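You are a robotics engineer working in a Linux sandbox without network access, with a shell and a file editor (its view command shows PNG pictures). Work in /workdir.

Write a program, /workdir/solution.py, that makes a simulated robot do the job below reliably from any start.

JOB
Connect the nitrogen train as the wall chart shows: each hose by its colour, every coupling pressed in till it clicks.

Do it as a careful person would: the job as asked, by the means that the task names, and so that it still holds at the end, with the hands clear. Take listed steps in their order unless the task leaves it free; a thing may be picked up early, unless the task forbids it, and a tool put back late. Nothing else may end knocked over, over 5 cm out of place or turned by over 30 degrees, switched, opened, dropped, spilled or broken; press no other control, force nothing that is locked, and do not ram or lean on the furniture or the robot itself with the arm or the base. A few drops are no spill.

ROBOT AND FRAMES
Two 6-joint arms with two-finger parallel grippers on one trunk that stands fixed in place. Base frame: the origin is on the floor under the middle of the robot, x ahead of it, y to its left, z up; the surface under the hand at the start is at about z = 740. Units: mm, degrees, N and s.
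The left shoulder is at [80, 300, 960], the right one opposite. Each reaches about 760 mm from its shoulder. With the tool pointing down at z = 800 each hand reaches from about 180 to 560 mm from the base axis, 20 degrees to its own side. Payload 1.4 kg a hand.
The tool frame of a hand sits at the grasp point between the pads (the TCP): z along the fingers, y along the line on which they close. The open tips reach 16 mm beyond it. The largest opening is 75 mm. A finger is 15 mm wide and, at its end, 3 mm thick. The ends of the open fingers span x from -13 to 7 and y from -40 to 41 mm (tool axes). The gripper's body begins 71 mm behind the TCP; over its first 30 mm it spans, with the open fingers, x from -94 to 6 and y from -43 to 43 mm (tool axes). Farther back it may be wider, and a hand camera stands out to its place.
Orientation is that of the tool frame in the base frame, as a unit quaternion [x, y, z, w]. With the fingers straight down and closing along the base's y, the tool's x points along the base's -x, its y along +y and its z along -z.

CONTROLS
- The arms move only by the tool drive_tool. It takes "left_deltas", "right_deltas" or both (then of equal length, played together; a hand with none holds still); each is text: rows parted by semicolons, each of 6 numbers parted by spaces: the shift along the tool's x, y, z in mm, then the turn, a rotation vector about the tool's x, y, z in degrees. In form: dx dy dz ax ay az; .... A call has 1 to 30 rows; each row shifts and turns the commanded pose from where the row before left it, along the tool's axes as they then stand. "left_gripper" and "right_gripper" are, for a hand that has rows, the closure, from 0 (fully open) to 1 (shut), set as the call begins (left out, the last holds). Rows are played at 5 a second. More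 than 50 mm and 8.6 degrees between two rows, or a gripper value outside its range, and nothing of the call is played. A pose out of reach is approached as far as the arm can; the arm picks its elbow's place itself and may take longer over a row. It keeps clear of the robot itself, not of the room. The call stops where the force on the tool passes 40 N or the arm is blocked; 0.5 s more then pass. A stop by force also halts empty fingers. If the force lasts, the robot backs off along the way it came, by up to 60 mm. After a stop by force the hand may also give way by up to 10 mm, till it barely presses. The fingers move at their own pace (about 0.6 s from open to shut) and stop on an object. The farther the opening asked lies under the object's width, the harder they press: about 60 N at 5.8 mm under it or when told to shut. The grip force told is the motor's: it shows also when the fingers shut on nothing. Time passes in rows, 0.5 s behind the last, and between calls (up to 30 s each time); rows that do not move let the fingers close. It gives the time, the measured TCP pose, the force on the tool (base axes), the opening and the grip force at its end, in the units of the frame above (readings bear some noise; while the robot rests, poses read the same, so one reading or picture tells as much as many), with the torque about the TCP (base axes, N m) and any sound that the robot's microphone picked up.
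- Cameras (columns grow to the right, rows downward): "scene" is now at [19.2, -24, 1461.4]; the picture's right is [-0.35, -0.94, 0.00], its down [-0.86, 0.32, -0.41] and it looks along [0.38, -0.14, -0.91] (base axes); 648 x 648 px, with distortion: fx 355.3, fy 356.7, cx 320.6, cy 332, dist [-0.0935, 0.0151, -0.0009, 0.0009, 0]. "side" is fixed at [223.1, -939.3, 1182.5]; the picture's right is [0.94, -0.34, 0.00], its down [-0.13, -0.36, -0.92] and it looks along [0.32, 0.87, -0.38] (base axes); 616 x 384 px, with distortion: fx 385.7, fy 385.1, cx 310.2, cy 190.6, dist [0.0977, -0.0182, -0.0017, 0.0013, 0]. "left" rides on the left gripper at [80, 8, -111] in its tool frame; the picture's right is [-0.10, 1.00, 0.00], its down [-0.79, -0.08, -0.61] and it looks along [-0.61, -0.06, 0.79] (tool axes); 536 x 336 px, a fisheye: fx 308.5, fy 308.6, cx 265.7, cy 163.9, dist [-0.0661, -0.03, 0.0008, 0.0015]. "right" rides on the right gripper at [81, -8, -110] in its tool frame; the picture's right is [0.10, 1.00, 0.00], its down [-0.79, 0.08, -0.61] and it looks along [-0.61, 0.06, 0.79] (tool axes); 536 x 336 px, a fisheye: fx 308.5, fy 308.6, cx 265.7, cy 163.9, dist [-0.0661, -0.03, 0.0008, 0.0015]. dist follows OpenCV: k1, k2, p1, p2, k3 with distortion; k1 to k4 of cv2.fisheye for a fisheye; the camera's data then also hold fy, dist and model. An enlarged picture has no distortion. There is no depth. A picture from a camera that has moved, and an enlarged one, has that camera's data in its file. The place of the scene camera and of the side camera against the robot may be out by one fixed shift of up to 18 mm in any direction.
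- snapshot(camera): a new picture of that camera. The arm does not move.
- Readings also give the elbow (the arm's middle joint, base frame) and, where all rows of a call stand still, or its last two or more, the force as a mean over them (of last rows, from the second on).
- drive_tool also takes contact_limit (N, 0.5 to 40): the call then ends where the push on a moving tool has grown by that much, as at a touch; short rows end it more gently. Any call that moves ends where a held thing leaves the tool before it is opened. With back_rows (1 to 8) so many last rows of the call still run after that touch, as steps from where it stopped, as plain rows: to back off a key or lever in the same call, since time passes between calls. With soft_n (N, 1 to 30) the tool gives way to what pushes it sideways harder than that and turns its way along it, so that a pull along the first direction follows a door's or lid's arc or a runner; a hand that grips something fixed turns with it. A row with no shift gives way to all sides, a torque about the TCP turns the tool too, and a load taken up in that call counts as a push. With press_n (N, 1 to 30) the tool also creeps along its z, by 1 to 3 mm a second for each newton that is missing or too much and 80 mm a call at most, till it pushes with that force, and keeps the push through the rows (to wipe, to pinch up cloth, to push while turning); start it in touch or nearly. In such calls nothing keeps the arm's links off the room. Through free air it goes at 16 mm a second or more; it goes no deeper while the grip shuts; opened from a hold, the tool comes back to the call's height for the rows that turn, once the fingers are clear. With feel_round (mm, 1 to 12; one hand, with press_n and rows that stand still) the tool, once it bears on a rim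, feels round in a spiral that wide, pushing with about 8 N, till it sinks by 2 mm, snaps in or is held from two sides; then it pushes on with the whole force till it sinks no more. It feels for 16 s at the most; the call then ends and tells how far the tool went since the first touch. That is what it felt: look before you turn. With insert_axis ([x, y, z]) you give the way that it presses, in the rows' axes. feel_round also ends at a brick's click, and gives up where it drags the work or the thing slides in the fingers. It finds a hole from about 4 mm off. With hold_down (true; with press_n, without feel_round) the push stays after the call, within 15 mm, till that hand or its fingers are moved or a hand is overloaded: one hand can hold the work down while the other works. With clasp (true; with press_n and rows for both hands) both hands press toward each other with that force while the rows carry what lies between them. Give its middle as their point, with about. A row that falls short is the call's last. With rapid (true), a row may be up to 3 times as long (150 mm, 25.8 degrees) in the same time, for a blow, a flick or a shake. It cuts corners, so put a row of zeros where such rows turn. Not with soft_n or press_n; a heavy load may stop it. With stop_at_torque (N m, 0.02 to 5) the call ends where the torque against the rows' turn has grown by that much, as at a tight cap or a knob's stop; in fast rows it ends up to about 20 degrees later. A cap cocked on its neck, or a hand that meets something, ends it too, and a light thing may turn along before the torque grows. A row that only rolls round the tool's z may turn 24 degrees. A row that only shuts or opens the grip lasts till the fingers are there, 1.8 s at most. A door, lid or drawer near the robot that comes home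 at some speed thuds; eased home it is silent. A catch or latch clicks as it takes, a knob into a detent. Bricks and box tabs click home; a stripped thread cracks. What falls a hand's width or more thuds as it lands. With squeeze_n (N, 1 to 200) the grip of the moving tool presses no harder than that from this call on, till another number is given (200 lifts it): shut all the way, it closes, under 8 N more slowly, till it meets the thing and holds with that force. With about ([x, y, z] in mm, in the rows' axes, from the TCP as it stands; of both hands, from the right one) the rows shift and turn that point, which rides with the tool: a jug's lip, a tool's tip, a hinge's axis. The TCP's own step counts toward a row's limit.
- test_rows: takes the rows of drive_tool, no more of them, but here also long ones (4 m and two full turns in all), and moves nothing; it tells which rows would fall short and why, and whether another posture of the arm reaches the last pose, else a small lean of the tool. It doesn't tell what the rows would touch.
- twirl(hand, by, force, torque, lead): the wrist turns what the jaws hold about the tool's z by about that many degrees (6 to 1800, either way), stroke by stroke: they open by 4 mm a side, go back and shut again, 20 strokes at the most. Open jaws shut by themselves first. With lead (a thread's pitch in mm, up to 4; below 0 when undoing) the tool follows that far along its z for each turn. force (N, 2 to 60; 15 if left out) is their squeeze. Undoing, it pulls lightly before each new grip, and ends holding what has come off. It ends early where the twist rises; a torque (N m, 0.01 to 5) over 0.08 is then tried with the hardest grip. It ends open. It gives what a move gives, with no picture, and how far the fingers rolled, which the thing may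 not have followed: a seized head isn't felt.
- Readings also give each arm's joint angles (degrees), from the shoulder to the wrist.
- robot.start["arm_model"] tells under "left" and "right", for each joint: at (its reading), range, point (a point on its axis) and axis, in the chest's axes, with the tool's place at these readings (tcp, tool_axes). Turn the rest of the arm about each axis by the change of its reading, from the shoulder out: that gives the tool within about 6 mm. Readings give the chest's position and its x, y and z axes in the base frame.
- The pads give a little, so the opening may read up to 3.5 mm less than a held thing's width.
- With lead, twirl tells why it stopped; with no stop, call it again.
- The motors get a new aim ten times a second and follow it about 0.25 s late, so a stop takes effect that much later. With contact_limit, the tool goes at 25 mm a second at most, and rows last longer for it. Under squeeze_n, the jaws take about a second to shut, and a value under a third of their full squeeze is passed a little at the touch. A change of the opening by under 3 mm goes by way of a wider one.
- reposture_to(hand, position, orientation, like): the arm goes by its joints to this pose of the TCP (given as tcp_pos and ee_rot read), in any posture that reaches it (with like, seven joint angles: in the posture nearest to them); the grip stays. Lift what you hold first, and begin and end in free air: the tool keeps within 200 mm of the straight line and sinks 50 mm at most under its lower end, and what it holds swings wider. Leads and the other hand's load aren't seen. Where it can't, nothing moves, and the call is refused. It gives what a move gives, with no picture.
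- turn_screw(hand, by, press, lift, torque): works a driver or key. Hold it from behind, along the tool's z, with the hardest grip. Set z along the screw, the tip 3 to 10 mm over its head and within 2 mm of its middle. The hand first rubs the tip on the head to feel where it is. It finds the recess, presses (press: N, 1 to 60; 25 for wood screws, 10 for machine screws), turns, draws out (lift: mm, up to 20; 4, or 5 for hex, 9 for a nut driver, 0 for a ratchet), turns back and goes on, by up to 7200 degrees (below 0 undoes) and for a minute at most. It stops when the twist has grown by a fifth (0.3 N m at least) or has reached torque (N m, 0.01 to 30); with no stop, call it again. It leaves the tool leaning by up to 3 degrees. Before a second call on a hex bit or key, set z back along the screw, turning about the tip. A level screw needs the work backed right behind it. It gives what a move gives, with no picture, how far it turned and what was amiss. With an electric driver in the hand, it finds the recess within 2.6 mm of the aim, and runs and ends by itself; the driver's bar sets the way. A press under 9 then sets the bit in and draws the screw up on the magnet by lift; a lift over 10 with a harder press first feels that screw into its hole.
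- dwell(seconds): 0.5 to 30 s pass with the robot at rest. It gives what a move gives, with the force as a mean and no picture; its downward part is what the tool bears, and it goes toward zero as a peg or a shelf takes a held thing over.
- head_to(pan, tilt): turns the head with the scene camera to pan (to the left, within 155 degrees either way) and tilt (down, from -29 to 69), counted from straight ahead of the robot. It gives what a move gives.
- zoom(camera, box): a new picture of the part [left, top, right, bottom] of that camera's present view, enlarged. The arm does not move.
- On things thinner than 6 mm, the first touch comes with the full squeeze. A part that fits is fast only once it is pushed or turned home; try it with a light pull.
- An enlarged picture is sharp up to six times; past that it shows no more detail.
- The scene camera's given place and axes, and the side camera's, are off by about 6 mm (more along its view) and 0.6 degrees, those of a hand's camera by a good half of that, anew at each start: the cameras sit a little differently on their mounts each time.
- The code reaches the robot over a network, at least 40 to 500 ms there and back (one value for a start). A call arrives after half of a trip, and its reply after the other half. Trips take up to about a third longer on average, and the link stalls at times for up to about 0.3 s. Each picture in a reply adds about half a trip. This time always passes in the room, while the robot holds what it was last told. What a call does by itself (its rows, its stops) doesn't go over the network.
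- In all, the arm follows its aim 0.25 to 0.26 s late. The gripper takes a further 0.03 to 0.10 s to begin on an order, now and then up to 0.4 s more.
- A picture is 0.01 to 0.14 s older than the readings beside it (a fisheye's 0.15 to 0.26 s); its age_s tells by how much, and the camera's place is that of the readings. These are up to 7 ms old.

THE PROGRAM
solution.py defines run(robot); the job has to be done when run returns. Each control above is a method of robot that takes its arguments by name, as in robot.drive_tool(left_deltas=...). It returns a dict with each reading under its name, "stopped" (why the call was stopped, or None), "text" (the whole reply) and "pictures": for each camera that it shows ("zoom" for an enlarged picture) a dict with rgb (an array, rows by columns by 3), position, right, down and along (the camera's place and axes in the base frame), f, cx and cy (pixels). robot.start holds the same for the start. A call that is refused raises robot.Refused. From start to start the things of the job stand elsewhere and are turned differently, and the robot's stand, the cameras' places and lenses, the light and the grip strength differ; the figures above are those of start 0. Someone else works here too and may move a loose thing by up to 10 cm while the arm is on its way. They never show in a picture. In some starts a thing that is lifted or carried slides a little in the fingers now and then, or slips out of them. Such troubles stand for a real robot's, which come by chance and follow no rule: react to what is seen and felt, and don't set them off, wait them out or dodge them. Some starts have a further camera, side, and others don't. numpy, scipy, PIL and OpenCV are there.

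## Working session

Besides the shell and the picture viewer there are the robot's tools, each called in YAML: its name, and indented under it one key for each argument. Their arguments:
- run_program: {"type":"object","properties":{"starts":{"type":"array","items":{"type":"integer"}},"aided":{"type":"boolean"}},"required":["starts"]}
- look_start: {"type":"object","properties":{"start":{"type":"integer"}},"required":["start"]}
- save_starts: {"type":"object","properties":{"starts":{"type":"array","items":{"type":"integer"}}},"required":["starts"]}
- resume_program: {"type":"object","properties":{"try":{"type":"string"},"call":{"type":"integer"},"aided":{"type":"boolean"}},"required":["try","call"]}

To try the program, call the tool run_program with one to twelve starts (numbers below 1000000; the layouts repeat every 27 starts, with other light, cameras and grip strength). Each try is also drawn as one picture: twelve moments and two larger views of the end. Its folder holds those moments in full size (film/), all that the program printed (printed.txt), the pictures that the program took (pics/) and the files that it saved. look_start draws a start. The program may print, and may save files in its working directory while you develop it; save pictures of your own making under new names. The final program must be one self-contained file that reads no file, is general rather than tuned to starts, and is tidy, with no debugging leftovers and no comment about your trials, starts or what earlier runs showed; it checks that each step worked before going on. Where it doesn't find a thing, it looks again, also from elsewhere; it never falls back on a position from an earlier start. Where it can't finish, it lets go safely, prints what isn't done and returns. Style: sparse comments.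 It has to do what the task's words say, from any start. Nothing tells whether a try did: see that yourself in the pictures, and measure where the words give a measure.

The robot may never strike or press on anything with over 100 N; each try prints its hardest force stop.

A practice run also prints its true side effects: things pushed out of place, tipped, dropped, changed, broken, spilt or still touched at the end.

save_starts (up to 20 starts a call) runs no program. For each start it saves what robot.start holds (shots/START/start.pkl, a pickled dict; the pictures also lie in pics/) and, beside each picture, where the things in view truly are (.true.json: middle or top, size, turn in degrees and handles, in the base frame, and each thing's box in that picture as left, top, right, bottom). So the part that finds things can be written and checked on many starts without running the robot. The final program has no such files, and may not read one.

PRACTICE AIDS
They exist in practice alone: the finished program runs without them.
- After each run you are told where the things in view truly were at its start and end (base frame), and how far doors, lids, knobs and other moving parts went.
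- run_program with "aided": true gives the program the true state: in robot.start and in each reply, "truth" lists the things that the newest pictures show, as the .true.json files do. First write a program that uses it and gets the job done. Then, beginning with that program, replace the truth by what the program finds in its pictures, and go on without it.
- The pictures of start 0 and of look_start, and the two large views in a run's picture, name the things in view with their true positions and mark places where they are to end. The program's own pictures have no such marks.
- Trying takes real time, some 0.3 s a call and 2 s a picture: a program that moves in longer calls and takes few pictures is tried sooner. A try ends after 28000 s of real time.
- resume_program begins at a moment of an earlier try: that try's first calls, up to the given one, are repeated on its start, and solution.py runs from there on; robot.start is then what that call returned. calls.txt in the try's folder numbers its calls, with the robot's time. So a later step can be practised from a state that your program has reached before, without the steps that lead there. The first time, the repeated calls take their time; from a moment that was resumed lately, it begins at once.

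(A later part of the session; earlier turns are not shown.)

View /workdir/v/s.png

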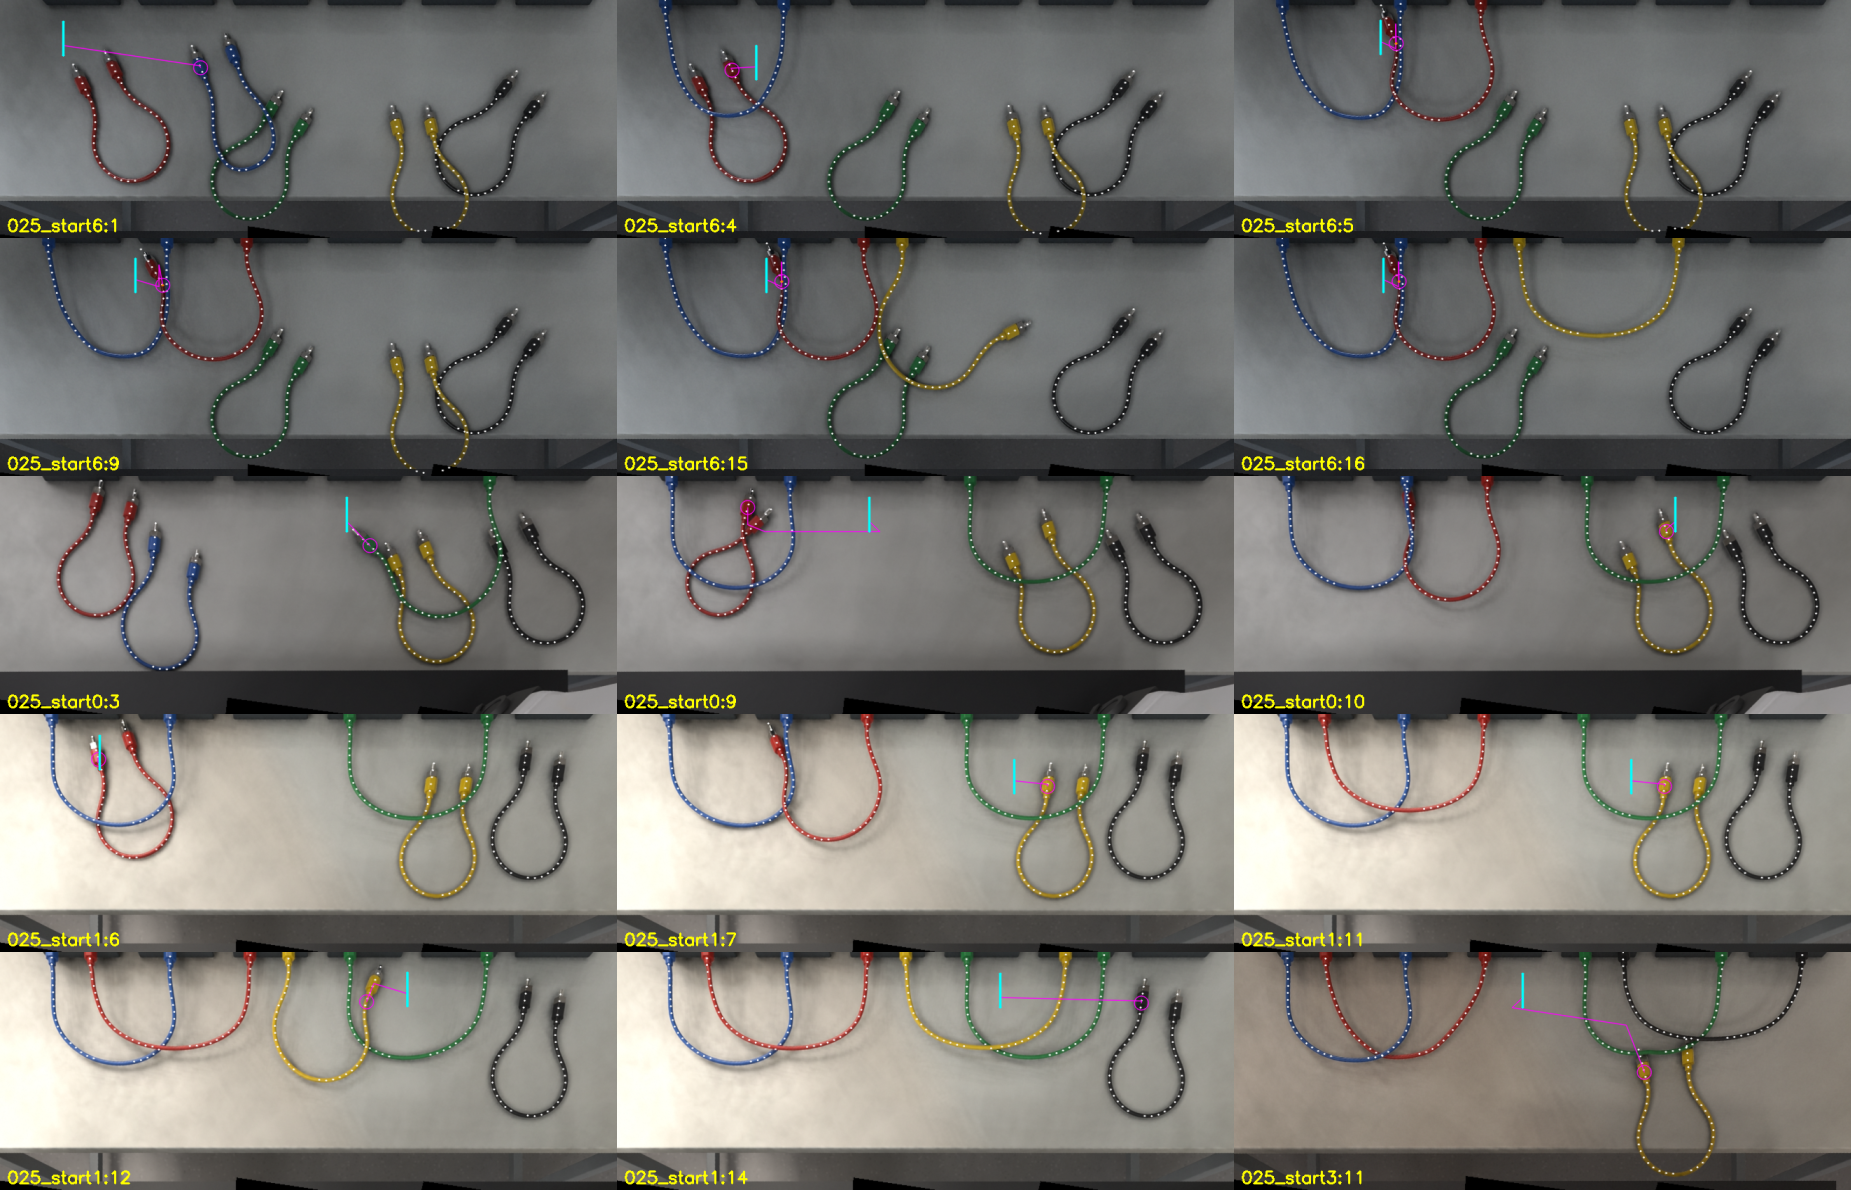

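```bash
cd /workdir && wc -l src/*.py && cat src/a_geom.py src/b_row.py
```

```text
  141 src/a_geom.py
   86 src/b_row.py
  164 src/c_bench.py
  147 src/c_hose.py
  274 src/d_arm.py
  108 src/e_hand.py
  158 src/f_grasp.py
  219 src/g_plan.py
   76 src/g_plug.py
  199 src/h_job.py
 1572 total
from collections import Counter
from contextlib import suppress
from dataclasses import dataclass
from functools import cache, partial
from itertools import combinations, islice, permutations, product

import cv2
import numpy as np
from scipy import ndimage
from scipy.optimize import least_squares
from scipy.spatial.transform import Rotation

TABLE = 740.0
UP = np.array([0.0, 0.0, 1.0])


def pose(R, p):
    T = np.eye(4)
    T[:3, :3], T[:3, 3] = R, p
    return T


def rot(vec):
    """Rotation matrix of a rotation vector in degrees."""
    return cv2.Rodrigues(np.radians(np.asarray(vec, float)))[0]


def level(place, heading):
    return pose(rot([0, 0, heading]), place)


def raised(T, height):
    return pose(T[:3, :3], T[:3, 3] + height * UP)


def shift(x, y=0.0, z=0.0):
    return pose(np.eye(3), [x, y, z])


def flat(points):
    """Points as x + iy."""
    return points[..., 0] + 1j * points[..., 1]


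def lifted(points, z):
    return np.stack(np.broadcast_arrays(points.real, points.imag, z), -1)


def rotvec(R):
    return Rotation.from_matrix(R).as_rotvec(degrees=True)


def inv(T):
    return pose(T[:3, :3].T, -T[:3, :3].T @ T[:3, 3])


def apply(T, points):
    return np.asarray(points, float) @ T[:3, :3].T + T[:3, 3]


def unit(v):
    return v / np.linalg.norm(v, axis=-1, keepdims=True)


def nudged(T, d):
    """T shifted by d[:3] and turned about its own origin by d[3:], both in the outer axes."""
    return pose(rot(d[3:]) @ T[:3, :3], T[:3, 3] + d[:3])


def gap(A, B):
    """The nudge that takes pose A to pose B."""
    return np.r_[B[:3, 3] - A[:3, 3], rotvec(B[:3, :3] @ A[:3, :3].T)]


def wrap(angle):
    return (angle + 180) % 360 - 180


class View:
    """A picture with its camera; T is the camera's pose, which a better estimate may replace."""

    def __init__(self, data):
        self.rgb = np.ascontiguousarray(data["rgb"])
        self.h, self.w = self.rgb.shape[:2]
        axes = np.array([data["right"], data["down"], data["along"]], float).T
        self.T = pose(Rotation.from_matrix(axes).as_matrix(), data["position"])
        self.f = np.array([data["f"], data.get("fy", data["f"])])
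        self.c = np.array([data["cx"], data["cy"]])
        self.dist = data.get("dist")
        self.fisheye = data.get("model") == "fisheye"

    def pixels(self, X):
        """Pixels of points given in the camera's own axes."""
        if self.fisheye:
            r = np.maximum(np.hypot(X[..., 0], X[..., 1]), 1e-9)
            t = np.minimum(np.arctan2(r, X[..., 2]), 1.35)
            k = self.dist
            t2 = t * t
            x = X[..., :2] * (t * (1 + t2 * (k[0] + t2 * (k[1] + t2 * (k[2] + t2 * k[3])))) / r)[..., None]
        else:
            x = X[..., :2] / np.maximum(X[..., 2:], 1e-3)
            if self.dist is not None:
                r2 = np.minimum((x * x).sum(-1, keepdims=True), 2.0)
                x = x * (1 + self.dist[0] * r2 + self.dist[1] * r2 * r2)
        return x * self.f + self.c

    def project(self, points, T=None):
        return self.pixels(apply(inv(self.T if T is None else T), points))

    def inside(self, uv, margin=1):
        return ((uv[..., 0] >= margin) & (uv[..., 0] <= self.w - 1 - margin)
                & (uv[..., 1] >= margin) & (uv[..., 1] <= self.h - 1 - margin))

    def sample(self, uv, image=None):
        image = self.rgb if image is None else image
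        return cv2.remap(image, uv.astype(np.float32), None, cv2.INTER_LINEAR, borderMode=cv2.BORDER_REPLICATE)


def mosaic(views, points):
    """The views' colours at a grid of points, each from the view that has it most central."""
    out = np.zeros(points.shape[:2] + (3,), np.uint8)
    best = np.zeros(points.shape[:2])
    for view in views:
        uv = view.project(points)
        depth = np.minimum(np.minimum(uv[..., 0], view.w - 1 - uv[..., 0]),
                           np.minimum(uv[..., 1], view.h - 1 - uv[..., 1]))
        take = depth > best
        out[take] = view.sample(uv)[take]
        best[take] = depth[take]
    return out, best > 0


def grid(origin, across, down, width, height):
    u, v = np.meshgrid(np.arange(width), np.arange(height))
    return origin + u[..., None] * np.asarray(across, float) + v[..., None] * np.asarray(down, float)


def on_level(eye, points, z):
    """Where the rays from the eye through the points meet the height z."""
    d = points - eye
    return eye + d * ((z - eye[2]) / d[..., 2])[..., None]


PORT_Z, PITCH, HALF_GAP = 782.0, 135.0, 26.0
RING_R, HOLE_R = 9.7, 3.75
AXIS_Z, TIP, HEX, COLLAR, SEATED = TABLE + 7.5, 30.5, 10.5, 18.5, 12.0


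class Trouble(Exception):
    """A step did not work."""


def ring_peaks(views, points, least):
    """Centres and scores of the port rings on a grid of points with 0.5 mm spacing."""
    image, seen = mosaic(views, points)
    r = np.hypot(*np.mgrid[-24:25, -24:25]) / 2
    ring = np.clip((RING_R - r) * 2 + 0.5, 0, 1) * np.clip((r - HOLE_R) * 2 + 0.5, 0, 1)
    m = cv2.matchTemplate(image.min(2).astype(np.float32), ring.astype(np.float32), cv2.TM_CCOEFF_NORMED)
    m[~ndimage.minimum_filter(seen, 41)[24:-24, 24:-24]] = 0
    centres, scores = [], []
    for i, j in np.argwhere(((m == ndimage.maximum_filter(m, 31)) & (m > least))[1:-1, 1:-1]) + 1:
        di, dj = (0.5 * (a - b) / min(a + b - 2 * m[i, j], -1e-6)
                  for a, b in ((m[i - 1, j], m[i + 1, j]), (m[i, j - 1], m[i, j + 1])))
        centres.append(points[i + 24, j + 24] + di * (points[1, 0] - points[0, 0]) + dj * (points[0, 1] - points[0, 0]))
        scores.append(m[i, j])
    return np.reshape(centres, (-1, 3)), np.array(scores)


class Row:
    """The row of boxes. Its frame has x into the faces, y along them to the left and z as the base."""

    def __init__(self, views):
        eye = views[0].T[:3, 3]
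        spots = self.first_look(views, eye)
        self.box = np.r_[0, np.cumsum(-np.diff(spots[:, 1]) > 67)]
        side = np.array([(np.sum(self.box[i:] == b) - np.sum(self.box[:i + 1] == b)) for i, b in enumerate(self.box)])
        self.y = side * HALF_GAP - self.box * PITCH
        flat = np.c_[0 * self.y, self.y]

        def misfit(p):
            c, s = np.cos(p[2]), np.sin(p[2])
            return (flat @ [[c, s], [-s, c]] + p[:2] - eye[:2] - p[3] * (spots[:, :2] - eye[:2])).ravel()

        fit = least_squares(misfit, [spots[0, 0], spots[0, 1], 0, 1])
        if np.abs(fit.fun).max() > 4 or abs(fit.x[3] - 1) > 0.05:
            raise Trouble("the ports do not form a regular row")
        self.T = pose(rot([0, 0, np.degrees(fit.x[2])]), [fit.x[0], fit.x[1], 0])
        self.eye_lift = (fit.x[3] - 1) * (eye[2] - PORT_Z)
        self.ports = apply(self.T, np.c_[flat, np.full(len(flat), PORT_Z)])
        self.inward, self.left = self.T[:3, 0], self.T[:3, 1]
        self.yaw = np.degrees(fit.x[2])

    @staticmethod
    def first_look(views, eye):
        """The rings from left to right, by the camera's given place."""
        plane = grid(np.array([510.0, 600, 960]), [0, -0.5, 0], [0, 0, -0.5], 2600, 700)
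        spots, scores = ring_peaks(views, plane, 0.6)
        if len(spots) < 4:
            raise Trouble("the ports are not in view")
        best = on_level(eye, spots[np.argsort(-scores)[:7]], PORT_Z)
        slope, x0 = np.polyfit(best[:, 1], best[:, 0], 1)
        plane = grid(np.array([x0 + 600 * slope, 600, PORT_Z + 30]), unit(np.array([slope, 1, 0])) * -0.5,
                     [0, 0, -0.5], 2600, 120)
        spots, _ = ring_peaks(views, plane, 0.72)
        if len(spots) < 4:
            raise Trouble("the ports are not in view")
        return on_level(eye, spots[np.argsort(-spots[:, 1])], PORT_Z)

    def face(self, y, z, width, height, step=0.5, depth=0.0):
        """A grid on the faces' plane from its upper left corner, in the row's frame."""
        return grid(apply(self.T, [depth, y, z]), -step * self.left, -step * UP, int(width / step), int(height / step))

    def ahead(self, points):
        """How far points lie in front of the faces."""
        return (self.T[:3, 3] - points) @ self.inward

    def along(self, points):
        """How far points lie to the left in the row's frame."""
        return (points - self.T[:3, 3]) @ self.left

    def before(self, port, ahead, up=0.0, aside=0.0):
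        """A coupling's pose on a port's axis, its tip so far ahead of the ring."""
        return level(self.ports[port] - (TIP + ahead) * self.inward + up * UP + aside * self.left, self.yaw)

    def depth(self, T):
        """How far the tip of a coupling at T reaches behind the rings."""
        return -self.ahead(apply(T, [TIP, 0, 0]))
```

```bash
cd /workdir && cat src/c_bench.py src/c_hose.py
```

```text
TINTS = {"red": (33, 0.9), "yellow": (85, 1.2), "green": (173, 0.58), "blue": (241, 0.7)}


def colour_shares(rgb, ground):
    """How much each pixel shows each hose colour, judged against the colour of the ground."""
    level = (rgb.astype(np.float32) + 4) / (np.asarray(ground, np.float32) + 4)
    r, g, b = np.moveaxis(np.log(level), -1, 0)
    x, y = (r - g) / 2 ** 0.5, (r + g - 2 * b) / 6 ** 0.5
    hue, depth, value = np.degrees(np.arctan2(y, x)), np.hypot(x, y), level.max(-1)
    shares = {name: np.clip((depth / full - 0.22) / 0.36, 0, 1) * (np.abs(wrap(hue - middle)) < 26) * (value > 0.15)
              for name, (middle, full) in TINTS.items()}
    shares["black"] = np.clip((0.72 - value) / 0.27, 0, 1) * np.clip((0.3 - depth) / 0.1, 0, 1)
    return {name: share.astype(np.float32) for name, share in shares.items()}


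def patch(along, across, step=1.5):
    """Points that fill a rectangle in a coupling's frame."""
    spans = [np.linspace(a, b, 1 + max(1, round((b - a) / step))) for a, b in (along, across)]
    return np.stack(np.meshgrid(*spans), -1).reshape(-1, 2)


def around(shifts, turns):
    return np.stack(np.meshgrid(shifts, shifts, turns), -1).reshape(-1, 3)


class Coupling:
    """A coupling, loose or in a port. Its frame sits in the middle of the coloured sleeve, x towards the stem."""

    def __init__(self, colour, T, score, port=None):
        self.colour, self.T, self.score, self.port = colour, T, score, port

    @property
    def place(self):
        return self.T[:3, 3]

    @property
    def heading(self):
        return np.degrees(np.arctan2(self.T[1, 0], self.T[0, 0]))

    def seen_in(self, view):
        """This coupling as a close view shows it."""
        pixels = view.rgb.reshape(-1, 3)[::37]
        grey = pixels.min(1)
        shares = colour_shares(view.rgb, np.median(pixels[grey >= np.percentile(grey, 70)], 0))
        own = shares[self.colour]
        covered = np.maximum(own, 0.6 * np.max([s for name, s in shares.items() if name != "black"], 0))

        def best(changes):
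            places = self.place + changes * [1, 1, 0]
            angles = np.radians(self.heading + changes[:, 2])
            along = np.c_[np.cos(angles), np.sin(angles), 0 * angles]
            across = unit(np.cross(places - view.T[:3, 3], along))
            frames = np.stack([along, across, np.cross(across, along)], 1)

            def mean(image, points, height):
                points = np.c_[points, np.full(len(points), height)]
                return view.sample(view.project(places[:, None] + points @ frames), image).mean(1)

            beside = np.vstack([patch((-9, 9), (side * 9.5, side * 11.5), 3) for side in (1, -1)])
            behind = np.vstack([patch((-27, -23), (side * 5.5, side * 7.5)) for side in (1, -1)])
            scores = (0.5 * mean(covered, patch((-10, 9), (-7.5, 7.5), 2.5), 0) - 0.4 * mean(own, beside, 0)
                      + 0.3 * mean(covered, patch((4, 10), (-3, 3)), 7.5) - 0.15 * mean(own, behind, 0)
                      + 0.2 * mean(covered, patch((-18, -12), (-4, 4), 2), 0)
                      - (0.05 if self.colour == "black" else 0.3) * mean(own, patch((12, 17), (-3, 3)), 7.5))
            prior = ((changes / [35, 35, 60]) ** 2).sum(1)
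            return changes[np.argmax(scores - prior)], scores[np.argmax(scores - prior)]

        rough, _ = best(around(np.arange(-8, 9, 2), np.arange(-12, 13, 4)))
        change, score = best(rough + around(np.arange(-1.5, 1.6, 0.5), np.arange(-3, 4, 1.5)))
        return Coupling(self.colour, level(self.place + change * [1, 1, 0], self.heading + change[2]), score)


class Bench:
    """The bench from above, a pixel to the millimetre, with its hoses and loose couplings."""

    BODY = np.vstack([patch((-9.5, 9.5), (-7, 7)), patch((-17, -11), (-4, 4)), patch((-25, -19), (-1.5, 1.5))])
    NUT = patch((12.5, 17.5), (-6, 6))
    BESIDE = np.vstack([patch(along, across, step) * [1, side] for side in (1, -1) for along, across, step in (
        ((-9, 9), (10, 12), 3), ((-19, -12.5), (6.5, 9), 1.3), ((-25, -20.5), (5, 8), 1.5), ((21, 27), (5.5, 8), 2))])
    TAIL = np.vstack([patch((-s, -s + 0.1), (18 - s, s - 18), (s - 18) / 5)[::2] for s in (30, 36, 42)])

    def __init__(self, views, row):
        self.views, self.row, self.eye = views, row, views[0].T[:3, 3]
        self.corner = apply(row.T, [4, row.y[0] + 200, AXIS_Z])
        points = grid(self.corner, -row.left, -row.inward, int(row.y[0] - row.y[-1]) + 400, 340)
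        self.image, self.seen = mosaic(views, points)
        self.image = cv2.GaussianBlur(self.image, (0, 0), 0.5)
        coarse = cv2.medianBlur(cv2.resize(self.image, None, fx=0.25, fy=0.25, interpolation=cv2.INTER_AREA), 17)
        ground = cv2.resize(coarse, self.image.shape[1::-1])
        self.ground = np.median(self.image[30:200][self.seen[30:200]], 0)
        self.shares = colour_shares(self.image, np.maximum(ground, 0.7 * self.ground))
        dark = np.median(self.shares["black"][150:, 150:-150], axis=1) > 0.2
        self.depth = 150 + (dark.argmax() if dark.any() else len(dark))
        self.shares["black"][:6] = self.shares["black"][self.depth - 5:] = 0
        wide = cv2.morphologyEx(self.shares["black"], cv2.MORPH_OPEN, np.ones((29, 29), np.uint8))
        self.hidden = ndimage.maximum_filter((wide > 0.5) | ~self.seen, 5)
        for share in self.shares.values():
            share[self.hidden] = 0
        self.hoses = np.max(list(self.shares.values()), 0)

    def pixels(self, points):
        """Columns and rows of points given as x + iy."""
        d = (flat(self.corner) - points) / flat(self.row.inward)
        return np.stack([d.imag, d.real], -1).astype(np.float32)

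    def at(self, image, points):
        uv = self.pixels(points).reshape(len(points), -1, 2)
        return cv2.remap(image, uv, None, cv2.INTER_LINEAR, borderMode=cv2.BORDER_REPLICATE).reshape(points.shape)

    def apparent(self, points):
        """Where points that may lie higher appear on the bench."""
        return flat(on_level(self.eye, points, AXIS_Z))

    def sample(self, image, poses, points):
        """The image at the points of each pose (x, y, heading)."""
        poses = np.atleast_2d(poses)
        return self.at(image, flat(poses)[:, None] + np.exp(1j * np.radians(poses[:, 2:])) * flat(points))

    def couplings(self, colour):
        own = self.shares[colour]
        covered = np.maximum(own, 0.6 * self.hoses)

        def best(poses):
            tail = self.sample(covered, poses, self.TAIL).reshape(len(poses), 3, -1).max(2).mean(1)
            scores = (self.sample(covered, poses, self.BODY).mean(1) - 0.25 * (1 - tail)
                      - 0.5 * self.sample(own, poses, self.BESIDE).mean(1)
                      - (0.06 if colour == "black" else 0.25) * self.sample(own, poses, self.NUT).mean(1))
            return poses[scores.argmax()], scores.max()

        thick = cv2.GaussianBlur(own, (0, 0), 4.5)
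        spots = np.argwhere((thick == ndimage.maximum_filter(thick, 9)) & (thick > 0.45))
        found = []
        for i, j in sorted(spots, key=lambda spot: -thick[tuple(spot)])[:20]:
            start = (self.corner - j * self.row.left - i * self.row.inward)[:2]
            rough, _ = best(np.r_[start, 0] + around(np.arange(-8, 9, 2), np.arange(0, 360, 12)))
            found.append(best(rough + around(np.arange(-2, 2.1, 0.5), np.arange(-12, 13, 2))))
        kept = []
        for (x, y, heading), score in sorted(found, key=lambda f: -f[1]):
            if score > 0.5 and all(np.hypot(*(c.place[:2] - [x, y])) > 14 for c in kept):
                kept.append(Coupling(colour, level([x, y, AXIS_Z], heading), score))
        return kept

    def in_port(self, port, colour):
        """A coupling of this colour in a port, as deep as fits best; its score tells whether it is there."""
        row, place = self.row, self.row.ports[port]
        corner = place + 17 * row.left - 12 * row.inward
        image = mosaic(self.views, grid(corner, -row.left / 2, -row.inward / 2, 69, 100))[0]
        share = colour_shares(image, self.ground)[colour]
        if colour == "black":
            grey = image.mean(2, dtype=np.float32)
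            beside = np.minimum(grey[:, :9].mean(1), grey[:, -9:].mean(1))
            share = np.clip((0.9 - grey / beside[:, None]) / 0.35, 0, 1)
        shape = np.zeros((64, 57), np.float32)
        angles = np.linspace(0, 6.3, 24)[:, None]
        rim = np.cos(angles) * row.left + np.sin(angles) * UP
        for length, radius in ((27, 8.2), (35, 5), (70, 3)):
            points = np.vstack([place - ahead * row.inward + radius * rim for ahead in (0, length)])
            uv = 2 * (corner - on_level(self.eye, points, PORT_Z)) @ np.c_[row.left, row.inward] - [6, 6]
            cv2.fillConvexPoly(shape, cv2.convexHull(np.int32(8 * uv)), 1, shift=3)
        match = cv2.matchTemplate(share, cv2.GaussianBlur(shape, (0, 0), 1), cv2.TM_CCOEFF_NORMED)
        out = (match.max(1).argmax() - 6) / 2
        return Coupling(colour, row.before(port, out - SEATED), match.max(), port)


STRIDE, HOSE_LENGTH = 5.0, 350.0


def meetings(a, b):
    """Where two lines cross: the index of the stretch on each, and the point."""
    u, v, offset = np.diff(a)[:, None], np.diff(b), b[:-1] - a[:-1, None]
    with np.errstate(all="ignore"):
        s, t = (offset / v).imag / (u / v).imag, (offset / u).imag / -(v / u).imag
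    return [(i, j, a[i] + s[i, j] * u[i, 0]) for i, j in np.argwhere((s >= 0) & (s < 1) & (t >= 0) & (t < 1))]


def inside(line, points, inward):
    """How far points lie inside the loop of a line whose ends are carried on to the boxes."""
    outline = np.r_[line[0] + 300 * flat(inward), line, line[-1] + 300 * flat(inward)]
    outline = np.float32(lifted(outline, 0)[:, :2])
    return np.array([cv2.pointPolygonTest(outline, (float(p.real), float(p.imag)), True) for p in points])


class Hose:
    """A hose from the tip of its left coupling to that of its right one: line as it appears, points as it hangs."""

    LEAD = np.outer(np.arange(TIP, -COLLAR, -STRIDE), [1, 0, 0])

    def __init__(self, bench, ends, middle, score):
        self.bench, self.colour, self.score = bench, ends[0].colour, score
        first, second = (bench.apparent(apply(end.T, self.LEAD)) for end in ends)
        line = np.r_[first, middle, second[::-1]]
        steps = np.diff(line)
        turning = np.angle(steps[1:] / steps[:-1]).sum()
        self.ends, self.line = (list(ends), line) if turning > 0 else (list(ends[::-1]), line[::-1])
        self.loose = [end for end in self.ends if end.port is None]
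        self.free = np.min([self.from_end(end) + (1e3 if end.port is None else -TIP - COLLAR) for end in self.ends], 0)
        sag, reach = (36, 300) if self.loose else (17, 175)
        z = PORT_Z - sag * np.sin(np.pi / 2 * np.clip(self.free / reach, 0, 1)) ** 2
        self.points = on_level(bench.eye, lifted(self.line, AXIS_Z), z)

    def partner(self, end):
        return self.ends[end is self.ends[0]]

    def side(self, end):
        return 1 if end is self.ends[0] else -1

    def from_end(self, end):
        """The length along the hose from an end's tip to each point."""
        lengths = np.r_[0, np.cumsum(np.abs(np.diff(self.line)))]
        return lengths if end is self.ends[0] else lengths[-1] - lengths

    def frame(self, end, station):
        """The level pose on a coupling or its hose, at a station counted forward from the sleeve's middle."""
        if station > -COLLAR:
            return end.T @ shift(station)
        near = np.abs(self.from_end(end) - TIP + station) < 11
        points = self.points[near][np.argsort(self.from_end(end)[near])]
        return level(np.r_[points.mean(0)[:2], AXIS_Z - 1], np.angle(flat(points[0] - points[-1]), deg=True))

    def height(self, end, station):
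        return np.interp(TIP - station, *np.array(sorted(zip(self.from_end(end), self.points[:, 2]))).T)

    def showing_at(self, point):
        return self.bench.at(self.bench.shares[self.colour], np.array([point]))[0]

    def showing(self, index, point):
        """How clearly this hose shows at a point of its line."""
        if min(index, len(self.line) - 2 - index) < (TIP - HEX) / STRIDE:
            return 0.45
        way = self.line[index + 1] - self.line[index]
        return self.bench.at(self.bench.shares[self.colour], point + way / abs(way) * np.arange(-2, 3)).mean()

    def crossings(self, other):
        """The indices on this line and on the other's where this hose lies over the other."""
        return [(i, j) for i, j, point in meetings(self.line, other.line)
                if self.showing(i, point) - other.showing(j, point) > 0.2]

    def rest_on(self, other):
        """Lifts the points of this hose where it lies over another."""
        lengths, z = self.from_end(self.ends[0]), self.points[:, 2]
        for i, j in self.crossings(other):
            spans = np.clip([lengths[i] - TIP, lengths[-1] - lengths[i] - TIP], 20, 130)
            share = np.clip(np.abs(lengths - lengths[i]) / np.where(lengths < lengths[i], *spans), 0, 1)
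            z = np.maximum(z, 746 + (other.points[j, 2] + 6 - 746) * np.cos(np.pi / 2 * share) ** 2)
        self.points = on_level(self.bench.eye, lifted(self.line, AXIS_Z), z)

    def upper_end(self):
        """Where the hose crosses itself, the end whose part runs on top, unshaded by the other."""
        def shade(index, point):
            way = self.line[index + 1] - self.line[index]
            return self.bench.at(self.bench.image.max(2), point + way / abs(way) * np.arange(-7, 8)).min()

        for i, j, point in meetings(self.line, self.line):
            if j > i + 3:
                return self.ends[int(shade(j, point) > shade(i, point))]
        return None


class Tracer:
    """Finds the hose of one colour by following it from its couplings."""

    def __init__(self, bench, colour):
        self.bench, self.colour = bench, colour
        others = np.max([share * (name != colour) for name, share in bench.shares.items()], 0)
        unknown = bench.hidden | (np.arange(len(others))[:, None] > bench.depth - 6) * (colour == "black")
        self.support = np.max([1.2 * cv2.GaussianBlur(bench.shares[colour], (0, 0), 2.2),
                               0.5 * cv2.GaussianBlur(others, (0, 0), 1.5), np.float32(0.5 * unknown)], 0)

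    def follow(self, end, count):
        """The likeliest ways on from a coupling: their points, last directions and scores."""
        points = self.bench.apparent(apply(end.T, [[-COLLAR, 0, 0]]))[:, None]
        way, bend, score = -np.exp(1j * np.radians([end.heading])), np.zeros(1), np.zeros(1)
        for _ in range(count):
            parent, change = (g.ravel() for g in np.meshgrid(np.arange(len(score)), [0, 1.5, -1.5, 4, -4, 9, -9]))
            bend = bend[parent] + change
            way = way[parent] * np.exp(1j * np.radians(bend))
            point = points[parent, -1] + STRIDE * way
            gain = self.bench.at(self.support, point)
            score = score[parent] + gain - (change / 12) ** 2 - (bend / 45) ** 2
            order = np.argsort(-score)
            cells = np.round(np.c_[point.real, point.imag, 8 * np.angle(way)] / np.where(gain > 0.55, 1.2, 2.5)[:, None])
            keep = order[np.sort(np.unique(cells[order] @ [1e8, 1e4, 1], return_index=True)[1])[:700]]
            points, way, bend, score = np.c_[points[parent[keep]], point[keep]], way[keep], bend[keep], score[keep]
        return points, way, score / count

    def joined(self, ends, halves):
        (a, way_a, score_a), (b, way_b, score_b) = halves
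        join, bend = (b[:, -1] - a[:, -1, None]) / way_a[:, None], np.angle(-way_b / way_a[:, None])
        misfit = ((join.real - 22) / 14) ** 2 + ((join.imag - join.real * bend / 2) / 2.5) ** 2 + (bend / 0.5) ** 2
        scores = (score_a[:, None] + score_b - misfit / a.shape[1]) / 2
        i, j = np.unravel_index(scores.argmax(), scores.shape)
        return Hose(self.bench, ends, np.r_[a[i], b[j, ::-1]], scores[i, j])

    def hose(self, seated):
        """The hose with these couplings in ports, or None. An end that is out of sight has the score 0."""
        taken = [self.bench.apparent(end.place) for end in seated]
        found = [end for end in self.bench.couplings(self.colour) if all(abs(flat(end.place) - p) > 20 for p in taken)]
        ends = seated + found[:2 * (2 - len(seated))]
        halves = [self.follow(end, int(HOSE_LENGTH / 2 / STRIDE) - 2) for end in ends]
        hoses = [self.joined((ends[i], ends[j]), (halves[i], halves[j]))
                 for i, j in combinations(range(len(ends)), 2) if i == 0 or not seated]
        best = max(hoses, key=lambda hose: hose.score + 0.5 * sum(end.score for end in hose.ends), default=None)
        if len(seated) == 2 or best and best.score > 0.35:
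            return best
        if not ends or ends[0].score < 0.7:
            return None
        points, way, score = (part[0] for part in self.follow(ends[0], int(HOSE_LENGTH / STRIDE)))
        unseen = Coupling(self.colour, level(lifted(points[-1] + COLLAR * way, AXIS_Z), np.angle(way, deg=True)), 0)
        return Hose(self.bench, (ends[0], unseen), points[:-1], score)
```

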